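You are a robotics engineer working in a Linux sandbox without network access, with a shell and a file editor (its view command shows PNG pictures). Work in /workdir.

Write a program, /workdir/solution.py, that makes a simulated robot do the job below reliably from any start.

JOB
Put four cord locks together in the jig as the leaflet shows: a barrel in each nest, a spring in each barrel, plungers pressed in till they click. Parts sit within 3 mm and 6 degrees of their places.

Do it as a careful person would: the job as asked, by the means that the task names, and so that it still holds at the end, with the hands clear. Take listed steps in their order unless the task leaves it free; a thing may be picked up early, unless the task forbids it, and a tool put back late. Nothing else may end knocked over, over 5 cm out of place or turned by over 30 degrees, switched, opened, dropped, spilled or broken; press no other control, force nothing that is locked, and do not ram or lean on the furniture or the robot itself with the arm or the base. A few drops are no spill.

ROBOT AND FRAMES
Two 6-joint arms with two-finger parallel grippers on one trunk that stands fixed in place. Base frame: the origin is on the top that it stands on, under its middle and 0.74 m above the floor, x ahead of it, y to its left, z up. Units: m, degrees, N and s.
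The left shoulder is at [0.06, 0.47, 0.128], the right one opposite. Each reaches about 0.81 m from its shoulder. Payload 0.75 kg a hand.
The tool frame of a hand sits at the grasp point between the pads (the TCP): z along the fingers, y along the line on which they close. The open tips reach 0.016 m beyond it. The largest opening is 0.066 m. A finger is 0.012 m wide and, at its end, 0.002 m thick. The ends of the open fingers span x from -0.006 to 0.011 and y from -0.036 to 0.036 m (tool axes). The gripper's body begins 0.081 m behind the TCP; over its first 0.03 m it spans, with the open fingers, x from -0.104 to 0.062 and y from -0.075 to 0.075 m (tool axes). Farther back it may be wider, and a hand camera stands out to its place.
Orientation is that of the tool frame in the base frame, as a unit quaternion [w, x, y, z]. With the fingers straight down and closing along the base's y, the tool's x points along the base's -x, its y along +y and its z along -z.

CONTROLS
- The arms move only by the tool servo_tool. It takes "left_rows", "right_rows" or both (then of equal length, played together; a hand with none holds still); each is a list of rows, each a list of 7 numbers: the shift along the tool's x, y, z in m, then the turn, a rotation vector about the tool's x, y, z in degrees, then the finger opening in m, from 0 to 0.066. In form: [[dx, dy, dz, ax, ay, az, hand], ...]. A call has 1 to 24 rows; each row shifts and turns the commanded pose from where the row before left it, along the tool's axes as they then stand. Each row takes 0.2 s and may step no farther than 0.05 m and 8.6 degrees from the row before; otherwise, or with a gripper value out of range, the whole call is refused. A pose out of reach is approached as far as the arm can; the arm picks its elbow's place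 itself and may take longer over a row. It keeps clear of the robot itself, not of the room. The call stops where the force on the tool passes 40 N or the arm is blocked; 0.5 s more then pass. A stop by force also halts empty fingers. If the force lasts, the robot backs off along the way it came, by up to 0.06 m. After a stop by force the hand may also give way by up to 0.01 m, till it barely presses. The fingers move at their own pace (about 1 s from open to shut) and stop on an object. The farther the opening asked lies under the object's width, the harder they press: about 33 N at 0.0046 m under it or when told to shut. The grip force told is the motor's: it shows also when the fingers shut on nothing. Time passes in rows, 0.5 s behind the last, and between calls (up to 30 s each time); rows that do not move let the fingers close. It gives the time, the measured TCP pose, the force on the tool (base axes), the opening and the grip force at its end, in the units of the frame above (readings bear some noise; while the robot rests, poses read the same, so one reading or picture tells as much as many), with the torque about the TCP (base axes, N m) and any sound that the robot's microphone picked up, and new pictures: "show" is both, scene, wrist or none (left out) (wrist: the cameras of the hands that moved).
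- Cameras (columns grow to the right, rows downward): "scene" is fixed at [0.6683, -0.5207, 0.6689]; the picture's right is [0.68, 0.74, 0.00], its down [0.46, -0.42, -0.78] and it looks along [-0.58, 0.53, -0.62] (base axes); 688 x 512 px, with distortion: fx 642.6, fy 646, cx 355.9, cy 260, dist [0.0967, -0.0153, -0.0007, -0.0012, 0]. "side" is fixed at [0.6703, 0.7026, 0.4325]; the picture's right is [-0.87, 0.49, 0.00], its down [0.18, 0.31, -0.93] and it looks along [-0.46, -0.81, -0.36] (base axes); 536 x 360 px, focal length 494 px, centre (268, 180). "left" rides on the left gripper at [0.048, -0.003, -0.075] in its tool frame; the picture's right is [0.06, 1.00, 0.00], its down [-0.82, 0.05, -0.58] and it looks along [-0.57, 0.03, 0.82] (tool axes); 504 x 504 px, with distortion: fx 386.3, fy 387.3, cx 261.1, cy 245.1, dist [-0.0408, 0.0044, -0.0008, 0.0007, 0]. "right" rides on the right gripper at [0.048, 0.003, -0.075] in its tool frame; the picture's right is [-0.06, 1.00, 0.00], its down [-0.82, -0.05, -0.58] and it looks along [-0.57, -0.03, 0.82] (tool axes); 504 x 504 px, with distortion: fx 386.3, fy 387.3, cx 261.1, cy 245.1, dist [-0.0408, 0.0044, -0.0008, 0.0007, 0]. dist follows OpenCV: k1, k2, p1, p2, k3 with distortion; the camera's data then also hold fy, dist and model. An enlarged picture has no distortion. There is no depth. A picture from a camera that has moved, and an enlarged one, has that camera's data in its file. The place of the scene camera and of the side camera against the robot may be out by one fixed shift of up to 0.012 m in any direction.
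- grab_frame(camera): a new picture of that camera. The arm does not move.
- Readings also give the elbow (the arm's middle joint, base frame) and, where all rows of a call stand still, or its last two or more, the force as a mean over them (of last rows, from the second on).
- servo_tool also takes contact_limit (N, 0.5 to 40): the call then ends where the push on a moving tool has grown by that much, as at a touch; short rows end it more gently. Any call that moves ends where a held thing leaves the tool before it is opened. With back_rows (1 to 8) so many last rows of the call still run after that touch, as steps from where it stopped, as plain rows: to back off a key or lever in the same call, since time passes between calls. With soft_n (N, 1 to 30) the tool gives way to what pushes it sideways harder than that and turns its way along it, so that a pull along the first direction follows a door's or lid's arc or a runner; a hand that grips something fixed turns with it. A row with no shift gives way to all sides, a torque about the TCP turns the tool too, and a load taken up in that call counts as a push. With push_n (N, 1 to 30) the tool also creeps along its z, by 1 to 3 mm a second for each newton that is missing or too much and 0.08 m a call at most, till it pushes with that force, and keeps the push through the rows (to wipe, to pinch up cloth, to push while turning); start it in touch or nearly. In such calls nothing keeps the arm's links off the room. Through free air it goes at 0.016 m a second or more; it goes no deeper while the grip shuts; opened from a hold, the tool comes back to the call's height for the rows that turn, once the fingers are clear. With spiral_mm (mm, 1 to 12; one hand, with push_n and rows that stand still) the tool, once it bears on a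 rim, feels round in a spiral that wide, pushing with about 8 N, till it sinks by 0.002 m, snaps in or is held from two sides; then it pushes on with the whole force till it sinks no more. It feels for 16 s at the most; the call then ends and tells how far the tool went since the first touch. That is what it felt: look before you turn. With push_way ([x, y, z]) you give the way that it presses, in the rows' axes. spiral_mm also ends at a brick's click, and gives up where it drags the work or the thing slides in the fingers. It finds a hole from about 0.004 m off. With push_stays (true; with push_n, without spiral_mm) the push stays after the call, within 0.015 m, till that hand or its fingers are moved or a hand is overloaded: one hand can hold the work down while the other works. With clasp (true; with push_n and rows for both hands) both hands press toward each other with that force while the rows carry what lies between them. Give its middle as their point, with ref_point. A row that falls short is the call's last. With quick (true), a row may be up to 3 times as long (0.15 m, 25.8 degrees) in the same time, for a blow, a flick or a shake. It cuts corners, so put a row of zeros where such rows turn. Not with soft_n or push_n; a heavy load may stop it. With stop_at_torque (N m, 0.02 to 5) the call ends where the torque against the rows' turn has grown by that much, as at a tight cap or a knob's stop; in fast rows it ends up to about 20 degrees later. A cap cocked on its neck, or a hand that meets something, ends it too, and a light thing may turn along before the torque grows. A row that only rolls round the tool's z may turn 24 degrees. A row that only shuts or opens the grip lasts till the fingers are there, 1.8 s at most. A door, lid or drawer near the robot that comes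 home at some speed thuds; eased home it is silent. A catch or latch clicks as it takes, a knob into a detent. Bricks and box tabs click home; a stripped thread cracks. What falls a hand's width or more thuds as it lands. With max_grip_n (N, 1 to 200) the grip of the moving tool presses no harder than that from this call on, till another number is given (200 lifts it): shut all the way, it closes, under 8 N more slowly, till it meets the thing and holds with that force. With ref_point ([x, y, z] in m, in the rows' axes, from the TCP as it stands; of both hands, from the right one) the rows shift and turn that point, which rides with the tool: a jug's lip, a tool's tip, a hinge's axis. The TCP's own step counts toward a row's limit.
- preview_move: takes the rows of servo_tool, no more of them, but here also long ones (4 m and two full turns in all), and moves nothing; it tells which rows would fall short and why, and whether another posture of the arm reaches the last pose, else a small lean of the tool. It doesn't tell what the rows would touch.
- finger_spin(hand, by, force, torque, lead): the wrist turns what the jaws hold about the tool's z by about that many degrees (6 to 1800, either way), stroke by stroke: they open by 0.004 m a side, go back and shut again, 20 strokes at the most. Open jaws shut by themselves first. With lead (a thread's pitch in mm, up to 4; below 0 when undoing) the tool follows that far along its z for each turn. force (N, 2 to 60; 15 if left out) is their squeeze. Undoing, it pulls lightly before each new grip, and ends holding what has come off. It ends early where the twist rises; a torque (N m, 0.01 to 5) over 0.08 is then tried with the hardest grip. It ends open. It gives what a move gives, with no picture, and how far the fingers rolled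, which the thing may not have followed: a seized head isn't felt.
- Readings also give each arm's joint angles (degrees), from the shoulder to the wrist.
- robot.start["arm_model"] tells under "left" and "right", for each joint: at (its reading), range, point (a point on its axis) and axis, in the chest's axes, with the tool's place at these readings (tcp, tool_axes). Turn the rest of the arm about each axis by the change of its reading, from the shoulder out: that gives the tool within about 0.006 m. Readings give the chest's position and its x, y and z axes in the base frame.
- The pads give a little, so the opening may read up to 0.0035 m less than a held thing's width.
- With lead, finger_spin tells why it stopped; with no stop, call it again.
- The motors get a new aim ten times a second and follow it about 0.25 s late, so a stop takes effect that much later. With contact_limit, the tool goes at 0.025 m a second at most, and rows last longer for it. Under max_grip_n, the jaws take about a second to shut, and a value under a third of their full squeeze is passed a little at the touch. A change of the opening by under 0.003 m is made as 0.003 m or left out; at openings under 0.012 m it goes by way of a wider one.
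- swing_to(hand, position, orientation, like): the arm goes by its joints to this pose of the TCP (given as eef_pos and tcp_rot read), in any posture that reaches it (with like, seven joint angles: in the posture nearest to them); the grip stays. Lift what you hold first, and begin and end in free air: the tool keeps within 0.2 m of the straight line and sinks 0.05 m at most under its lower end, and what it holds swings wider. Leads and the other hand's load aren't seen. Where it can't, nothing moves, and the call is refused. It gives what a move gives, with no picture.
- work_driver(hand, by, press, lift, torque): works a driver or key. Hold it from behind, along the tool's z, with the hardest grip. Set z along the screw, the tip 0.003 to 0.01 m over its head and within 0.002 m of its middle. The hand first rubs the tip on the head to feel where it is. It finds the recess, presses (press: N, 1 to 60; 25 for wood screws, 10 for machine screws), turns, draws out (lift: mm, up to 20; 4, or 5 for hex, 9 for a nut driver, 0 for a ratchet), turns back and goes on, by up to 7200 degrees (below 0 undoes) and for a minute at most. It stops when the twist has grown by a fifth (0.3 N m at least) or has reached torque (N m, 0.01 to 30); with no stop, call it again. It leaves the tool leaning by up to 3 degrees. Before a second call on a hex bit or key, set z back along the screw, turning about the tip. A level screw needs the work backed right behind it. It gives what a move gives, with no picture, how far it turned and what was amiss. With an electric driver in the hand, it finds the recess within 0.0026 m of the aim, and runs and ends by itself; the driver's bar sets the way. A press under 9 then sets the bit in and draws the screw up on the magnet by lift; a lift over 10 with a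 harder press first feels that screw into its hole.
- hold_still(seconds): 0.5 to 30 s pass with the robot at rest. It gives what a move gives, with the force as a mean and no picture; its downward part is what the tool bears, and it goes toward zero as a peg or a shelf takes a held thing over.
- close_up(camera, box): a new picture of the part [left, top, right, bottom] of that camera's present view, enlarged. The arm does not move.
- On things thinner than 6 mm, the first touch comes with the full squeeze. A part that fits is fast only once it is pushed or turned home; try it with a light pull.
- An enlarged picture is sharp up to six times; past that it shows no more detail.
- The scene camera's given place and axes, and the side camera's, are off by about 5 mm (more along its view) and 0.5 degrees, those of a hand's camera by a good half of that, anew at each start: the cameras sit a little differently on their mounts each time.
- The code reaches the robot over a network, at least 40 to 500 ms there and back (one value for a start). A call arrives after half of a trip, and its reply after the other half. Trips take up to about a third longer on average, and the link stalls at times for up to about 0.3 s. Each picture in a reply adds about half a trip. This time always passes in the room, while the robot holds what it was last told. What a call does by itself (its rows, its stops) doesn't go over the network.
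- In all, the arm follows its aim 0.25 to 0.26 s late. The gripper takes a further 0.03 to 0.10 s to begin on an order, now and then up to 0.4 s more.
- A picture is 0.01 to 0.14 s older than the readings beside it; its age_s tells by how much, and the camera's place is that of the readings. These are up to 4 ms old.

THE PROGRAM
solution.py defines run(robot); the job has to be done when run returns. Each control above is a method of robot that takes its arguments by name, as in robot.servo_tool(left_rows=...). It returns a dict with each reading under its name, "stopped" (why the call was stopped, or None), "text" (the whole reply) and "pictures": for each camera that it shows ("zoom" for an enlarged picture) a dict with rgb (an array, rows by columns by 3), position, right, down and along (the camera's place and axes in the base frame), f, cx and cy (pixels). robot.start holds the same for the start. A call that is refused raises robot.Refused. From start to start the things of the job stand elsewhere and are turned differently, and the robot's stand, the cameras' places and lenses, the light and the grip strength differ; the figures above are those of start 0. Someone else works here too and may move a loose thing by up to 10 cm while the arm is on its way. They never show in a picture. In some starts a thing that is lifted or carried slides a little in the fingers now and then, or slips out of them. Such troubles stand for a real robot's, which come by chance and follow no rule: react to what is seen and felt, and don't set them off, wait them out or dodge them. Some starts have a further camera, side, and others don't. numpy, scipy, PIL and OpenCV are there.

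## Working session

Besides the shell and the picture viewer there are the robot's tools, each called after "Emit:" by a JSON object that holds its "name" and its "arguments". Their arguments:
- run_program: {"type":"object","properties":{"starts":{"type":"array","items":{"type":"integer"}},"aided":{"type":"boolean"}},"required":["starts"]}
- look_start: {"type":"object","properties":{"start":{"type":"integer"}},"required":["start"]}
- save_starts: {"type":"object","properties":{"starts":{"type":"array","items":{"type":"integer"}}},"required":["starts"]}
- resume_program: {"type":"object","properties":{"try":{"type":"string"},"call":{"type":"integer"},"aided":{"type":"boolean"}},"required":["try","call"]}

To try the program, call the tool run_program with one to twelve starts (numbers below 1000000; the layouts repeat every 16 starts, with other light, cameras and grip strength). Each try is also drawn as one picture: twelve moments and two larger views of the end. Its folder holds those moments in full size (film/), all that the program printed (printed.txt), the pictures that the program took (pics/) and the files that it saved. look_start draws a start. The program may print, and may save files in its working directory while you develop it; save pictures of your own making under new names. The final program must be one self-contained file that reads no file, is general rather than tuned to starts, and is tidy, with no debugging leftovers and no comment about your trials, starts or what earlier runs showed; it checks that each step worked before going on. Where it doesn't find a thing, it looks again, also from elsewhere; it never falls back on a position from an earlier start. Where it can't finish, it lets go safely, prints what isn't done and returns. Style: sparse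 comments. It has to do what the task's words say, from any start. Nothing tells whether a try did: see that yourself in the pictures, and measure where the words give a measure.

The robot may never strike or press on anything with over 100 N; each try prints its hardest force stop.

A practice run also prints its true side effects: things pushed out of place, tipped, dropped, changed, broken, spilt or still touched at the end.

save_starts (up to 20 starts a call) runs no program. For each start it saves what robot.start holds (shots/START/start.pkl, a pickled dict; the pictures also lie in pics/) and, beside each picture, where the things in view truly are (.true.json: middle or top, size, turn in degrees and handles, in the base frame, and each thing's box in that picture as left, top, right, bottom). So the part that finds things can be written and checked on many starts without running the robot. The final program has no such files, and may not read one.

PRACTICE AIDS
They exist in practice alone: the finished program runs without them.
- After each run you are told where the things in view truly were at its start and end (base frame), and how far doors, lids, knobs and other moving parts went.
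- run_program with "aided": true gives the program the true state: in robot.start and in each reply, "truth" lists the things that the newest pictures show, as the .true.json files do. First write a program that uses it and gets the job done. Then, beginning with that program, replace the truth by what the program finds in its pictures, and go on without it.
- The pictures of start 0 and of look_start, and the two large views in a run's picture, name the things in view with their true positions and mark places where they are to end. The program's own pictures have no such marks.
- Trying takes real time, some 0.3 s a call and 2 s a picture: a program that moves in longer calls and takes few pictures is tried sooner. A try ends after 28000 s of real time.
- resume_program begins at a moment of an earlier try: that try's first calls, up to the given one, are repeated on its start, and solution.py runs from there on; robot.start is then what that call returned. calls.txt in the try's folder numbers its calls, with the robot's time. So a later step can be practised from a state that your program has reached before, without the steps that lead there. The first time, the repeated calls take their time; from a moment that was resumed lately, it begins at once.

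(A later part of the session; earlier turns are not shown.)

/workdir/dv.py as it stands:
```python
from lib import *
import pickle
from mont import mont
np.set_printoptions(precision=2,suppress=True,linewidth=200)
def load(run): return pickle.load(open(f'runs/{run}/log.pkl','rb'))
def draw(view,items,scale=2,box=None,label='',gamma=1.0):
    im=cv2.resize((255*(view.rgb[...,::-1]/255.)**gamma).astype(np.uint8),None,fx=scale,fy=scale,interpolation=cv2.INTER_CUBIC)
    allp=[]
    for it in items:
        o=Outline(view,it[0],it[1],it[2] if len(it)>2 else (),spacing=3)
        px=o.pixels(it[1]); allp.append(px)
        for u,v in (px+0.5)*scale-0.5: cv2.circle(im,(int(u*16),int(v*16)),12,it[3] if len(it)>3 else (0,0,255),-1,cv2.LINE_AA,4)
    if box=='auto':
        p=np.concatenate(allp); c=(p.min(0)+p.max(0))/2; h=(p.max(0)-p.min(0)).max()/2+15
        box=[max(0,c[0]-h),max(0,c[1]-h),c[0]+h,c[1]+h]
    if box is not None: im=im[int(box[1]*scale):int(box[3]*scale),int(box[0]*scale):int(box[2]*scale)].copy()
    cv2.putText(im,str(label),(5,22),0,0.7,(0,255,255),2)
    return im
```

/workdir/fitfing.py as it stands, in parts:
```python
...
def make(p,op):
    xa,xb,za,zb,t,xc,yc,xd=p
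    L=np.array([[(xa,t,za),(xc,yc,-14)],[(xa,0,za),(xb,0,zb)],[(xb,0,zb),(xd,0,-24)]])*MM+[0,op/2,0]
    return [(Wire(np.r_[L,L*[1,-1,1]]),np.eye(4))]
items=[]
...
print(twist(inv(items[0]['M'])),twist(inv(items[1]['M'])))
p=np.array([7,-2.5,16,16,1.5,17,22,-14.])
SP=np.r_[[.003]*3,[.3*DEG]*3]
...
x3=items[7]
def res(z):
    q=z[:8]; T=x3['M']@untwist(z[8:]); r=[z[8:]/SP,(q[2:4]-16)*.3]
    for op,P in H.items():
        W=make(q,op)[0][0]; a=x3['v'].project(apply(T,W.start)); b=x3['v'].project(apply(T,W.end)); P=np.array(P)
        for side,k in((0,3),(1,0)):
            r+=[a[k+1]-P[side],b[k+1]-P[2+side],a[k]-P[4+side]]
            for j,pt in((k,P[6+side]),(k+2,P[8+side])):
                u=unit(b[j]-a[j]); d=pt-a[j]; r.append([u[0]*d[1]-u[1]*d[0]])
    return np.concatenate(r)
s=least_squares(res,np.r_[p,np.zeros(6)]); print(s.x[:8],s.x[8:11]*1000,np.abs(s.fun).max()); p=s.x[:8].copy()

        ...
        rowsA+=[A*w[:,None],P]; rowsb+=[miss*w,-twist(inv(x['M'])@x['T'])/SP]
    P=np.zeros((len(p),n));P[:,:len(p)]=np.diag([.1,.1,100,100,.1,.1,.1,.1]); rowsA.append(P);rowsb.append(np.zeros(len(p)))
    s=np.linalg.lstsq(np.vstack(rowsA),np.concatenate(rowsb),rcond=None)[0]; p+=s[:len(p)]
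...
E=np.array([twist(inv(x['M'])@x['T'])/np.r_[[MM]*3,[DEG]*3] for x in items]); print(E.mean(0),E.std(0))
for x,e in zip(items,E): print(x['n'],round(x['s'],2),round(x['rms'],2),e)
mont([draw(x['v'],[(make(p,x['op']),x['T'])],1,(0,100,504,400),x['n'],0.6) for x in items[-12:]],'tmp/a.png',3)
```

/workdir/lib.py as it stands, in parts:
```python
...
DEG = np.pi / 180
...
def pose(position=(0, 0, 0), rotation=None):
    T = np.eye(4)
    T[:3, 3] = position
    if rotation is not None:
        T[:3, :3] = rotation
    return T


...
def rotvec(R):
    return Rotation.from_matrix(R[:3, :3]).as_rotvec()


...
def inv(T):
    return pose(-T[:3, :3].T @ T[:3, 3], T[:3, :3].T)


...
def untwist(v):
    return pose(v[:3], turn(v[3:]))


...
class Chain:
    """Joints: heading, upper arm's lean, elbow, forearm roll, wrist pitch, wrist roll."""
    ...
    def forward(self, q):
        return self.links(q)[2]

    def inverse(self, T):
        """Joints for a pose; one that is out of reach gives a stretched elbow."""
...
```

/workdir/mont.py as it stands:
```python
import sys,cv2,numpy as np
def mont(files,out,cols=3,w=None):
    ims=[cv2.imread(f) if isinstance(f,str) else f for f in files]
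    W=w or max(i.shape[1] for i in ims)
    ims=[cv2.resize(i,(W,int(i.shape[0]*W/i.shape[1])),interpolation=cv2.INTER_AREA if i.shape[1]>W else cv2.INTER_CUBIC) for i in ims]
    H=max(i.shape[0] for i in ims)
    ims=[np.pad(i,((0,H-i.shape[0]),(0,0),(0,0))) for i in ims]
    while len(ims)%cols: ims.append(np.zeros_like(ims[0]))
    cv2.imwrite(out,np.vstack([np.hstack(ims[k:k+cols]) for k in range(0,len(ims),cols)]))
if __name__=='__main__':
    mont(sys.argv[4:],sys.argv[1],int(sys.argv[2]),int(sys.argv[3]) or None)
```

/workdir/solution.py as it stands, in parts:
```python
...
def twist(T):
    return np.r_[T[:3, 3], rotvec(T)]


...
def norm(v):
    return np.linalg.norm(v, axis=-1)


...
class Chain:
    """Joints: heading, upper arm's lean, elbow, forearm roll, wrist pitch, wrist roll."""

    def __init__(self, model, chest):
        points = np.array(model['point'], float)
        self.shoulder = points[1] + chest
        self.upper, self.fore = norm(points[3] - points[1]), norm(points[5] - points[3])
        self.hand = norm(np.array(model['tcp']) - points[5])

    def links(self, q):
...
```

View /workdir/tmp/a.png

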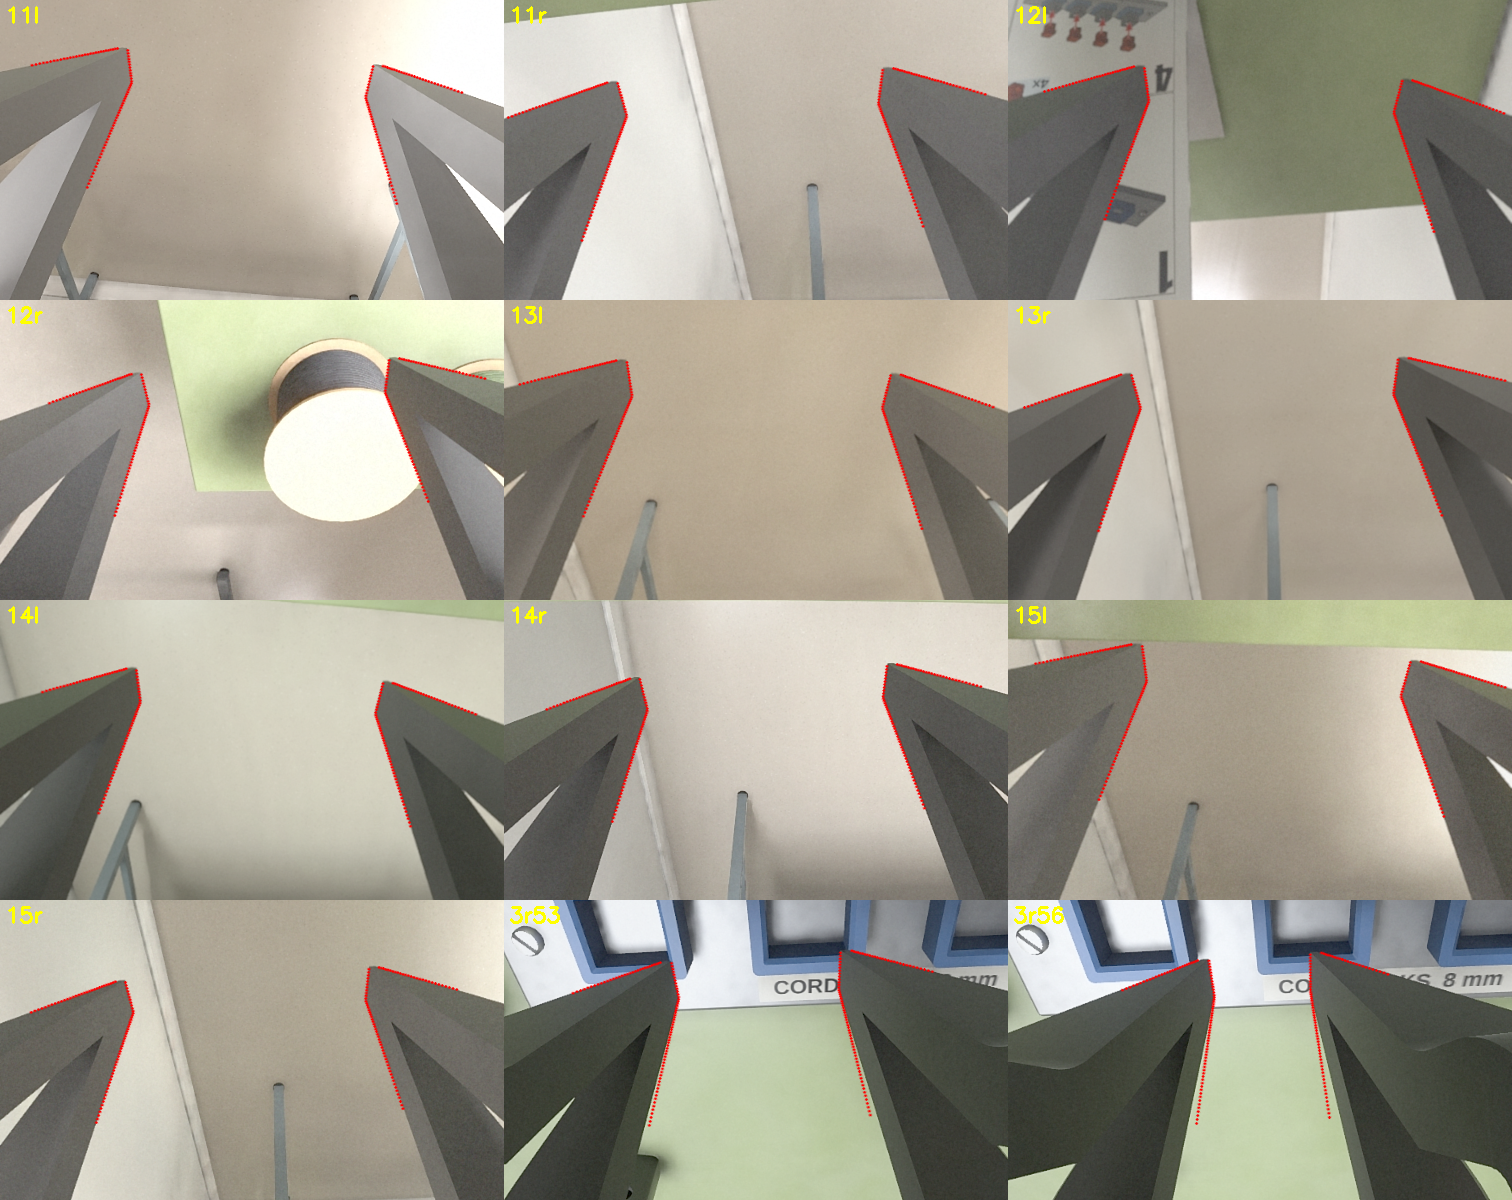

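```bash
cd /workdir && python3 - <<'E'
s=open('fitfing.py').read()
s=s.replace("xa,xb,za,zb,t,xc,yc,xd=p","xa,xb,za,zb,t,xc,yc,xd,yd=p").replace("(xd,0,-24)","(xd,yd,-24)").replace("17,22,-14.])","17,22,-14.,2])")
s=s.replace("q=z[:8]; T=x3['M']@untwist(z[8:]); r=[z[8:]/SP,(q[2:4]-16)*.3]","q=z[:9]; T=x3['M']@untwist(z[9:]); r=[z[9:]/SP,(q[2:4]-15.5)*30]").replace("print(s.x[:8],s.x[8:11]*1000,np.abs(s.fun).max()); p=s.x[:8].copy()","print(s.x[:9],s.x[9:12]*1000,np.abs(s.fun).max()); p=s.x[:9].copy()").replace("100,100,.1,.1,.1,.1]","100,100,.1,.1,.1,.1,.1]")
s=s.replace("for x,e in zip(items,E): print","for x,e in list(zip(items,E))[4:8]+list(zip(items,E))[-2:]: print")
open('fitfing.py','w').write(s)
E
./py fitfing.py
```

```text
[ 0.05 -0.   -0.07 -0.49 -0.46  1.46] [ 0.05  0.   -0.08 -0.47 -0.5   1.58]
[ 12.71   2.73  15.5   15.5    1.4   18.85  14.02 -11.7    3.91] [-0.01 -2.76 -6.11] 2.035662079904238
[  8.44  -1.19  15.5   15.5    2.93  14.65  14.78 -14.91   3.69] 0.28326026672941257
[  8.38  -1.23  15.5   15.5    2.97  14.62  14.7  -14.97   3.7 ] 0.21217809474167254
[  8.37  -1.23  15.5   15.5    3.03  14.6   14.77 -14.94   3.68] 0.17348017039531194
[  8.47  -1.23  15.5   15.5    2.66  14.67  14.53 -15.06   3.74] 0.178986712719362
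[  8.46  -1.23  15.5   15.5    2.72  14.67  14.54 -15.05   3.74] 0.1370123180889506
[  8.46  -1.23  15.5   15.5    2.72  14.67  14.54 -15.05   3.74] 0.13611338758591987
[  8.52  -1.22  15.5   15.5    2.51  14.72  14.36 -15.14   3.79] 0.1232183305742607
[  8.51  -1.22  15.5   15.5    2.54  14.73  14.31 -15.15   3.8 ] 0.10793382238927056
[ 0.   -0.96 -0.19  0.    0.01 -0.  ] [2.43 1.56 3.62 0.24 0.12 0.26]
2l 0.99 0.08 [ 0.26 -1.17  4.78  0.26  0.13  0.29]
2r 0.97 0.14 [-1.62 -1.26  0.89  0.01  0.01 -0.12]
3l 0.99 0.07 [-0.51  1.35  3.03  0.02  0.19  0.04]
3r 0.99 0.13 [ 3.84 -2.75 -5.81 -0.08 -0.09 -0.3 ]
3r53 0.97 0.15 [ 4.35 -2.48 -5.61 -0.1  -0.15 -0.23]
3r56 0.95 0.2 [ 4.33 -2.43 -5.69 -0.03 -0.12 -0.28]
```

```bash
cd /workdir
cat > tmp/t.py <<'E'
from dv import *
import json,glob
print(open('shots/0/pics/'+sorted(f for f in __import__('os').listdir('shots/0/pics') if 'true' in f)[0]).read()[:900])
L={}
for i in range(16):
    seen={}
    for f in glob.glob(f'shots/{i}/pics/*.true.json'):
        d=json.load(open(f)); d=d['things'] if isinstance(d,dict) else d
        for t in d:
            c=t.get('centre') or t.get('middle') or t.get('top')
            seen[(t['name'],tuple(c))]=t
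    L[i]=list(seen.values())
    print(i,' '.join('%s(%d,%d,%d)'%(k[0].split()[-1][0],k[1][0]*1000,k[1][1]*1000,t.get('yaw',0)) for k,t in sorted(seen.items())))
pickle.dump(L,open('tmp/layouts.pkl','wb'))
# stiffness
st,log=load('004_start2')
def rp(r,h):
    q=r[h+'_tcp_rot']; return pose(r[h+'_eef_pos'],Rotation.from_quat([*q[1:],q[0]]).as_matrix())
for h in('left','right'):
    ch=Chain(st['arm_model'][h],np.array(st['chest position'])); D=[]
    for r in log:
        if r['h']!=h or h+'_eef_pos' not in r: continue
        q=ch.inverse(rp(r,h)); qc=ch.inverse(pose(*r['cmd'])); T=ch.forward(q)
        J=np.array([np.r_[ch.forward(q+d)[:3,3]-T[:3,3],rotvec(ch.forward(q+d)@inv(T))]/1e-5 for d in np.eye(6)*1e-5])
        D.append((qc-q,J@np.r_[r[h+'_ft_force'],r[h+'_wrist_torque']],q))
    lag,tau,q=map(np.array,zip(*D))
    for j in range(6):
        A=np.c_[tau[:,j],np.ones(len(q)),np.sin(q[:,1]),np.sin(q[:,1]+q[:,2])]; s=np.linalg.lstsq(A,lag[:,j],rcond=None)[0]
        print(h,j,'kp %.0f'%(1/s[0]),s[1:]/DEG,'res %.2f of %.2f'%(np.std(A@s-lag[:,j])/DEG,np.std(lag[:,j])/DEG),'tau sd %.2f'%tau[:,j].std())
E
./py tmp/t.py
```

```text
{"time_s": 0.0, "things": [{"name": "cord lock barrel", "centre": [0.288, -0.237, 0.016], "size": [0.024, 0.021, 0.032], "yaw": 109.0, "tilt": 0, "foot_top_z": [0.0, 0.032]}, {"name": "steel spring", "centre": [-0.015, -0.148, 0.008], "size": [0.013, 0.013, 0.016], "yaw": 99.0, "tilt": 0, "foot_top_z": [0.0, 0.016]}, {"name": "cord lock barrel", "centre": [0.276, -0.179, 0.016], "size": [0.024, 0.021, 0.032], "yaw": 135.0, "tilt": 0, "foot_top_z": [0.0, 0.032]}, {"name": "steel spring", "centre": [0.188, -0.098, 0.008], "size": [0.013, 0.013, 0.016], "yaw": 99.0, "tilt": 0, "foot_top_z": [0.0, 0.016]}, {"name": "cord lock barrel", "centre":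 [0.136, -0.252, 0.016], "size": [0.024, 0.021, 0.032], "yaw": 48.0, "tilt": 0, "foot_top_z": [0.0, 0.032]}, {"name": "steel spring", "centre": [0.043, -0.157, 0.008], "size": [0.013, 0.013, 0.016], "yaw": 91.0, "tilt": 0, "foot_top_z": [0.0, 0.016]}, 
0 b(136,-252,48) b(240,-125,111) b(276,-179,135) b(288,-237,109) p(41,203,71) p(157,299,94) p(183,211,86) p(238,206,92) s(-15,-148,99) s(43,-157,91) s(95,-213,61) s(188,-98,99)
1 b(-18,244,-91) b(-1,338,-119) b(31,188,-95) b(86,277,-112) p(-2,-170,-114) p(41,-90,-58) p(178,-98,-92) p(276,-145,-88) l(447,153,-79) r(500,-430,30) r(520,-310,154) s(208,333,-79) s(253,102,-75) s(264,177,-97)
2 b(-28,149,-60) b(-6,318,-109) b(43,290,-78) b(57,230,-106) p(-43,-66,-126) p(50,-129,-91) p(163,-184,-82) p(237,-164,-71) l(389,12,-86) r(500,-430,30) r(520,-310,154) s(53,137,-58) s(101,315,-78) s(195,199,-68) s(207,294,-87)
3 b(159,-159,97) b(235,-210,64) b(265,-283,96) b(270,-114,80) p(27,289,79) p(43,221,85) p(191,314,121) p(210,202,120) s(-34,-255,66) s(-19,-140,70) s(44,-102,115) s(59,-191,62)
4 b(28,159,-64) b(40,293,-113) b(87,344,-69) b(99,221,-58) p(32,-254,-109) p(46,-153,-121) p(161,-149,-122) p(203,-51,-124) l(417,158,-104) r(500,-430,30) r(520,-310,154) s(24,220,-68) s(93,269,-64) s(191,96,-99)
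5 b(-5,290,-74) b(16,165,-106) b(108,240,-87) b(140,339,-92) p(28,-147,-101) p(89,-144,-69) p(97,-197,-110) p(118,-241,-51) l(328,-8,-92) r(500,-430,30) r(520,-310,154) s(39,234,-116) s(120,295,-111) s(152,266,-122)
6 b(134,-201,93) b(245,-226,96) b(259,-132,118) b(307,-151,134) p(36,233,82) p(162,203,68) p(169,295,123) p(248,205,117) s(-32,-167,106) s(66,-239,55) s(100,-271,127) s(205,-62,82)
7 b(182,-260,60) b(245,-272,63) b(265,-198,87) b(285,-79,76) p(51,153,108) p(172,200,89) p(217,201,98) p(229,144,97) s(35,-216,118) s(89,-256,119) s(135,-233,120) s(169,-217,71)
8 b(-12,210,-88) b(32,321,-99) b(33,117,-51) b(134,342,-96) p(22,-230,-77) p(63,-162,-115) p(112,-181,-89) p(200,-129,-62) r(500,-430,30) r(520,-310,154) s(41,164,-73) s(147,283,-55) s(184,283,-55) s(184,352,-72)
9 b(-23,133,-82) b(-1,204,-69) b(28,114,-50) b(124,342,-75) p(22,-116,-104) p(78,-235,-114) p(154,-266,-63) p(193,-171,-69) l(454,37,-96) r(500,-430,30) r(520,-310,154) s(97,279,-114) s(207,105,-77) s(261,195,-126) s(263,303,-53)
10 b(172,-233,98) b(224,-176,108) b(244,-269,59) b(274,-68,84) p(41,91,115) p(64,144,94) p(69,208,126) p(227,245,69) s(55,-175,99) s(119,-215,62) s(123,-287,56) s(139,-159,67)
11 b(45,-99,97) b(147,-271,87) b(210,-94,120) b(268,-228,61) p(-4,131,71) p(61,232,70) p(226,264,100) p(227,159,117) s(-26,-71,107) s(-10,-144,66) s(65,-149,65) s(70,-191,64)
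12 b(-39,239,-55) b(-9,332,-104) b(105,343,-78) b(193,168,-71) p(-19,-162,-63) p(38,-225,-86) p(213,-206,-122) p(250,-125,-100) l(378,134,-86) r(500,-430,30) r(520,-310,154) s(124,221,-96) s(142,253,-96) s(142,329,-93) s(176,229,-113)
13 b(182,-263,99) b(206,-136,75) b(228,-182,111) b(284,-167,82) p(62,150,106) p(172,279,111) p(191,145,88) p(231,133,74) s(-17,-203,123) s(34,-211,58) s(122,-286,114) s(159,-175,55)
14 b(138,-232,110) b(186,-199,61) b(199,-107,91) b(300,-146,110) p(14,79,111) p(52,124,111) p(143,314,105) p(210,212,123) s(-20,-238,105) s(14,-109,91) s(55,-111,79) s(91,-251,85)
15 b(207,-89,60) b(257,-87,61) b(284,-261,104) b(284,-184,47) p(46,94,115) p(146,190,100) p(191,198,71) p(200,293,121) s(-20,-206,92) s(5,-285,60) s(97,-229,98) s(137,-277,125)
left 0 kp -977 [ 16.51   4.24 -19.46] res 2.91 of 3.26 tau sd 0.38
left 1 kp 1475 [ 10.1    2.49 -12.62] res 1.83 of 2.03 tau sd 1.05
left 2 kp -28306 [-5.29 -1.84  6.34] res 1.23 of 1.37 tau sd 3.74
left 3 kp -121 [-1.88 -0.31  1.51] res 0.20 of 0.25 tau sd 0.19
left 4 kp 765 [-3.92 -1.22  4.74] res 0.54 of 0.69 tau sd 2.33
left 5 kp 4 [ 18.34   3.37 -20.97] res 2.68 of 3.01 tau sd 0.03
right 0 kp -1981 [ 2.95  0.65 -3.58] res 0.21 of 0.29 tau sd 0.41
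right 1 kp 325 [ 0.25 -1.36 -1.06] res 0.88 of 1.01 tau sd 1.38
right 2 kp -621 [ 0.88  0.14 -0.99] res 0.23 of 0.44 tau sd 3.96
right 3 kp -488 [0.49 0.3  0.16] res 0.20 of 0.22 tau sd 0.19
right 4 kp 1489 [-4.26 -0.41  4.56] res 0.26 of 0.32 tau sd 2.54
right 5 kp -8 [-0.67  0.05  0.32] res 0.21 of 0.33 tau sd 0.03
```

```bash
cd /workdir && for r in runs/*; do echo == $r; grep -v '^$' $r/printed.txt | cut -c1-330 | grep -i -E 'reach|short|itself|stopp|block|posture' | awk '{k=$0; gsub(/[0-9.-]+/,"",k)} !s[k]++' | head -8; done; head -12 runs/003_start3/calls.txt | cut -c1-200
```

```text
== runs/002_start2
== runs/003_start3
dict_keys(['stopped', 'text', 'time_s', 'left_eef_pos', 'left_tcp_rot', 'left_ft_force', 'left_wrist_torque', 'left_opening', 'left_gripper_force', 'left_joint angles', 'left_elbow', 'right_eef_pos', 'right_tcp_rot', 'right_ft_force', 'right_wrist_torque', 'right_opening', 'right_gripper_force', 'right_joint angles', 'right_elbo
== runs/004_start2
part [0.07 0.32 0.13] stopped in row 5 (left hand): the arm was blocked; the commanded pose is now the measured one
== runs/004_start3
sv [ 0.14 -0.15  0.25] stopped in row 8 (right hand): the arm was blocked; the commanded pose is now the measured one
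jig [0.13 0.   0.2 ] stopped in row 2 (right hand): the arm was blocked (upper arm on something outside); the commanded pose is now the measured one
jig [0.09 0.   0.14] stopped in row 2 (right hand): the arm was blocked (upper arm on something outside); the commanded pose is now the measured one
jig [ 0.11 -0.07  0.1 ] stopped in row 3 (right hand): the arm was blocked; the commanded pose is now the measured one
jig [0.11 0.09 0.1 ] stopped in row 3 (right hand): the arm was blocked; the commanded pose is now the measured one
jig [0.1  0.02 0.07] stopped in row 5 (right hand): the arm was blocked (upper arm on something outside); the commanded pose is now the measured one
part [ 0.13 -0.16  0.13] stopped in row 5 (right hand): the arm was blocked (forearm on something outside); the commanded pose is now the measured one
part [ 0.24 -0.29  0.13] stopped in row 3 (right hand): the force on the tool passed its limit at 40 N (the readings are from after the stop); the commanded pose is now the measured one
== runs/005_start2
== runs/005_start3
wig stopped in row 4 (right hand): the arm was blocked (upper arm on something outside); the commanded pose is now the measured one []
1 2.7 s servo_tool
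2 4.2 s servo_tool
3 5.5 s servo_tool
4 6.8 s servo_tool
5 7.8 s servo_tool
6 8.8 s servo_tool
7 9.8 s servo_tool
8 10.8 s servo_tool
9 11.7 s servo_tool
10 12.7 s servo_tool
11 13.7 s servo_tool
12 14.7 s servo_tool
```

```bash
cd /workdir && df -h . | tail -1 && cat runs/004_start2/pics/006_right.json | head -c 900; echo; cat > src/d_kin.py <<'E'


# ---------------------------------------------------------------- kinematics

def about(axis, angle):
    c, s, zero = np.cos(angle), np.sin(angle), np.zeros_like(angle, float)
    rows = [[c, zero, s], [zero, zero + 1, zero], [-s, zero, c]] if axis == 'y' else \
        [[c, -s, zero], [s, c, zero], [zero, zero, zero + 1]]
    return np.moveaxis(np.array(rows), (0, 1), (-2, -1))


class Chain:
    """Joints: heading, upper arm's lean, elbow, forearm roll, wrist pitch, wrist roll."""

    def __init__(self, model, chest):
        points = np.array(model['point'], float)
        self.shoulder = points[1] + chest
        self.upper, self.fore = norm(points[3] - points[1]), norm(points[5] - points[3])
        self.hand = norm(np.array(model['tcp']) - points[5])

    def forward(self, q):
        """The tool's pose for one set of joints or for many."""
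        q = np.asarray(q).T
        R = about('z', q[0]) @ about('y', q[1])
        elbow = self.shoulder + R[..., 2] * self.upper
        R = R @ about('y', q[2])
        wrist = elbow + R[..., 2] * self.fore
        R = R @ about('z', q[3]) @ about('y', q[4]) @ about('z', q[5])
        T = np.zeros(R.shape[:-2] + (4, 4))
        T[..., :3, :3], T[..., :3, 3], T[..., 3, 3] = R, wrist + R[..., 2] * self.hand, 1
        return T

    def inverse(self, T):
        """Joints for one pose or for many; one that is out of reach gives a stretched elbow."""
        x, y, z = (T[..., :3, 3] - T[..., :3, 2] * self.hand - self.shoulder).T
        out = np.hypot(x, y)
        bend = np.arccos(np.clip((out ** 2 + z ** 2 - self.upper ** 2 - self.fore ** 2)
                                 / (2 * self.upper * self.fore), -1, 1))
        lean = np.arctan2(out, z) - np.arctan2(self.fore * np.sin(bend), self.upper + self.fore * np.cos(bend))
        heading = np.arctan2(y, x)
        R = np.swapaxes(about('z', heading) @ about('y', lean + bend), -1, -2) @ T[..., :3, :3]
        return np.array([heading, lean, bend, np.arctan2(R[..., 1, 2], R[..., 0, 2]),
                         np.arccos(np.clip(R[..., 2, 2], -1, 1)), np.arctan2(R[..., 2, 1], -R[..., 2, 0])]).T
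E
cat > tmp/exp.py <<'E'

def rp(r,h):
    q=r[h+'_tcp_rot']; return pose(r[h+'_eef_pos'],Rotation.from_quat([*q[1:],q[0]]).as_matrix())
DOWN=np.diag([-1.,1,-1])
def quat(T): return [float(v) for v in np.roll(Rotation.from_matrix(T[:3,:3]).as_quat(),1)]
def run(robot):
    np.set_printoptions(precision=2,suppress=True,linewidth=200)
    for h,sg in(('left',1),('right',-1)):
        ch=Chain(robot.start['arm_model'][h],np.array(robot.start['chest position']))
        q0=ch.inverse(rp(robot.start,h))
        T=ch.forward(np.r_[q0[0],ch.inverse(pose((0.06+0.34,0.47*sg,0.31),DOWN))[1:5],q0[5]])
        for G in (T,pose((0.36,0.43*sg,0.31),DOWN)):
            r=robot.swing_to(hand=h,position=[float(v) for v in G[:3,3]],orientation=quat(G),like=robot.start[h+'_joint angles'])
            print(r['time_s'],r['stopped'],r['text'].split('time_s')[0][:200],(ch.inverse(G)-ch.inverse(rp(r,h)))/DEG,ch.inverse(rp(r,h))/DEG,r[h+'_joint angles'])
            r=robot.servo_tool(**{h+'_rows':[[0,0,0,0,0,0,.066]]*2}); print('  still',(ch.inverse(G)-ch.inverse(rp(r,h)))/DEG)
    C=G
    def go(G,n=12):
        rows=[];P=C
        for k in range(n):
            N=ch.forward(ch.inverse(C)+(ch.inverse(G)-ch.inverse(C))*(k+1)/n); d=twist(inv(P)@N); rows.append([*map(float,d[:3]),*map(float,d[3:]/DEG),.03]); P=N
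        return rows
    G=pose((0.12,-0.15,0.2),DOWN); r=robot.servo_tool(right_rows=go(G,20)); C=G; print((ch.inverse(G)-ch.inverse(rp(r,h)))/DEG)
    r=robot.preview_move(right_rows=go(pose((0.12,-0.15,0.1),DOWN),2)); print({k:v for k,v in r.items()})
    r=robot.preview_move(right_rows=go(pose((0.0,-0.03,0.03),DOWN),6)); print({k:v for k,v in r.items()})
    for yaw in (0,90,180,-90):
        for x in(-0.04,0.0):
            sgn=-1
            ys=np.arange(-0.2,-0.04,0.008); R=about('z',yaw*DEG)@DOWN
            P=C; rows=[]
            for N in [pose((0.1,-0.2,0.1),about('z',yaw*DEG/2)@DOWN)]+[pose((x,y,0.03),R) for y in ys]:
                d=twist(inv(P)@N); rows.append([*map(float,d[:3]),*map(float,d[3:]/DEG),.03]); P=N
            print(yaw,x,robot.preview_move(right_rows=rows)['text'][:260])
E
cat src/[a-d]_*.py tmp/exp.py > solution.py
```

```text
/dev/vda        252G  1.6G   80G   2% /
{"position": [0.1277, -0.1496, 0.3366], "right": [0.0531, 0.9977, -0.0412], "down": [0.9808, -0.0443, 0.1897], "along": [0.1874, -0.0504, -0.981], "f": 386.3, "cx": 261.1, "cy": 245.1, "fy": 387.3, "dist": [-0.0408, 0.0044, -0.0008, 0.0007, 0], "model": "radial", "age_s": 0.023}
```

Emit:
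{"name": "run_program", "arguments": {"starts": [3]}}

```text
start 3: the program ran to its end; ended at 19 s after 19 calls; force stops 0; side effects: none; picture: runs/006_start3/film.png
truly, at the start (base frame, m): cord lock barrel middle [0.265, -0.283, 0.016], turned 96.0 degrees; steel spring middle [0.059, -0.191, 0.008], turned 62.0 degrees; cord lock barrel middle [0.27, -0.114, 0.016], turned 80.0 degrees; steel spring middle [0.044, -0.102, 0.008], turned 115.0 degrees; cord lock barrel middle [0.235, -0.21, 0.016], turned 64.0 degrees; steel spring middle [-0.034, -0.255, 0.008], turned 66.0 degrees; cord lock barrel middle [0.159, -0.159, 0.016], turned 97.0 degrees; steel spring middle [-0.019, -0.14, 0.008], turned 70.0 degrees; cord lock plunger middle [0.21, 0.202, 0.014], turned 120.0 degrees; cord lock plunger middle [0.191, 0.314, 0.014], turned 121.0 degrees; cord lock plunger middle [0.043, 0.221, 0.014], turned 85.0 degrees; cord lock plunger middle [0.027, 0.289, 0.014], turned 79.0 degrees
truly, at the end (base frame, m): cord lock barrel middle [0.265, -0.283, 0.016], turned 96.0 degrees; steel spring middle [0.059, -0.191, 0.008], turned 62.0 degrees; cord lock barrel middle [0.27, -0.114, 0.016], turned 80.0 degrees; steel spring middle [0.044, -0.102, 0.008], turned 115.0 degrees; cord lock barrel middle [0.235, -0.21, 0.016], turned 64.0 degrees; steel spring middle [-0.034, -0.255, 0.008], turned 66.0 degrees; cord lock barrel middle [0.159, -0.159, 0.016], turned 97.0 degrees; steel spring middle [-0.019, -0.14, 0.008], turned 70.0 degrees; cord lock plunger middle [0.21, 0.202, 0.014], turned 120.0 degrees; cord lock plunger middle [0.191, 0.314, 0.014], turned 121.0 degrees; cord lock plunger middle [0.043, 0.221, 0.014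], turned 85.0 degrees; cord lock plunger middle [0.027, 0.289, 0.014], turned 79.0 degrees; leaflet middle [-0.178, -0.041, 0.133], turned 91.0 degrees
3 104.86  38.38] [37.9, -1.8, 0.0, 77.4, 0.1, 104.9, 38.2]
  still [ 0.08  0.11 -0.99 -0.03  0.46  0.07]
10.0 None  [-0.35 -1.75  0.3  -0.03 -0.4  -0.47] [  7.96   4.12  72.6    0.03 105.12   8.09] [7.9, -7.1, 0.0, 83.9, 0.1, 105.1, 8.0]
  still [-0.27 -1.69  0.22 -0.03 -0.37 -0.5 ]
[ 0.09  0.04  0.36  0.04 -0.62  0.09]
{'stopped': None, 'text': 'every row is in reach', 'every row is in reach': '', 'pictures': {}}
{'stopped': None, 'text': "right hand would fall short: row 5, 6 (row 5: the arm would meet the robot's body; short by 0.025 m and 0.0 degrees; no clear posture reaches the last pose from here)", 'right hand would fall short': "row 5, 6 (row 5: the arm would meet the robot's body; short by 0.025 m and 0.0 degrees; no clear posture reaches the last pose from here)", 'pictures': {}}
0 -0.04 right hand would fall short: row 16, 17, 18, 19, 20, 21 (row 16: the arm would meet the robot's body; short by 0.005 m and 0.0 degrees; no clear posture reaches the last pose from here)
0 0.0 right hand would fall short: row 16, 17, 18, 19, 20, 21 (row 16: the arm would meet the robot's body; short by 0.007 m and 0.0 degrees; no clear posture reaches the last pose from here)
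90 -0.04 right hand would fall short: row 11, 12, 13, 14, 15, 16, 17, 18, 19, 20, 21 (row 11: the arm would meet the robot's body; short by 0.005 m and 0.0 degrees; no clear posture reaches the last pose from here)
90 0.0 right hand would fall short: row 11, 12, 13, 14, 15, 16, 17, 18, 19, 20, 21 (row 11: the arm would meet the robot's body; short by 0.006 m and 0.0 degrees; no clear posture reaches the last pose from here)
180 -0.04 right hand would fall short: row 17, 18, 19, 20, 21 (row 17: the arm would meet the robot's body; short by 0.008 m and 0.0 degrees; no clear posture reaches the last pose from here)
180 0.0 right hand would fall short: row 16, 17, 18, 19, 20, 21 (row 16: the arm would meet the robot's body; short by 0.007 m and 0.0 degrees; no clear posture reaches the last pose from here)
-90 -0.04 right hand would fall short: row 2, 3, 4, 5, 6, 7, 8, 9, 10, 11, 12, 13, 14, 15, 16, 17, 18, 19, 20, 21 (row 2: joint 6 at its end (1 is at the shoulder); short by 0.053 m and 16.0 degrees; no clear posture reaches the last pose from here)
-90 0.0 right hand would fall short: row 2, 3, 4, 5, 6, 7, 8, 9, 10, 11, 12, 13, 14, 15, 16, 17, 18, 19, 20, 21 (row 2: joint 6 at its end (1 is at the shoulder); short by 0.031 m and 12.0 degrees; no clear posture reaches the last pose from here)
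```

```bash
cd /workdir && head -9 runs/006_start3/printed.txt | cut -c1-250
```

```text
1.7 None  [ 0.1  -2.01  0.22  0.05 -0.19  0.11] [-55.72  11.61  64.66  -0.05 105.7  -55.74] [55.7, 0.4, 0.0, 75.9, 0.2, 105.7, 55.7]
  still [ 0.09 -1.89 -0.01  0.04 -0.06  0.1 ]
4.8 None  [ 0.26 -1.89  0.24  0.04 -0.3   0.27] [ -7.83   4.25  72.69  -0.04 105.02  -7.84] [7.8, -7.0, 0.0, 84.0, 0.1, 105.0, 7.7]
  still [ 0.13 -1.83  0.1   0.04 -0.24  0.14]
7.2 None  [ 0.04  0.19 -1.27 -0.03  0.67  0.04] [ 38.02   9.43  66.13   0.03 104.86  38.38] [37.9, -1.8, 0.0, 77.4, 0.1, 104.9, 38.2]
  still [ 0.08  0.11 -0.99 -0.03  0.46  0.07]
10.0 None  [-0.35 -1.75  0.3  -0.03 -0.4  -0.47] [  7.96   4.12  72.6    0.03 105.12   8.09] [7.9, -7.1, 0.0, 83.9, 0.1, 105.1, 8.0]
  still [-0.27 -1.69  0.22 -0.03 -0.37 -0.5 ]
[ 0.09  0.04  0.36  0.04 -0.62  0.09]
```

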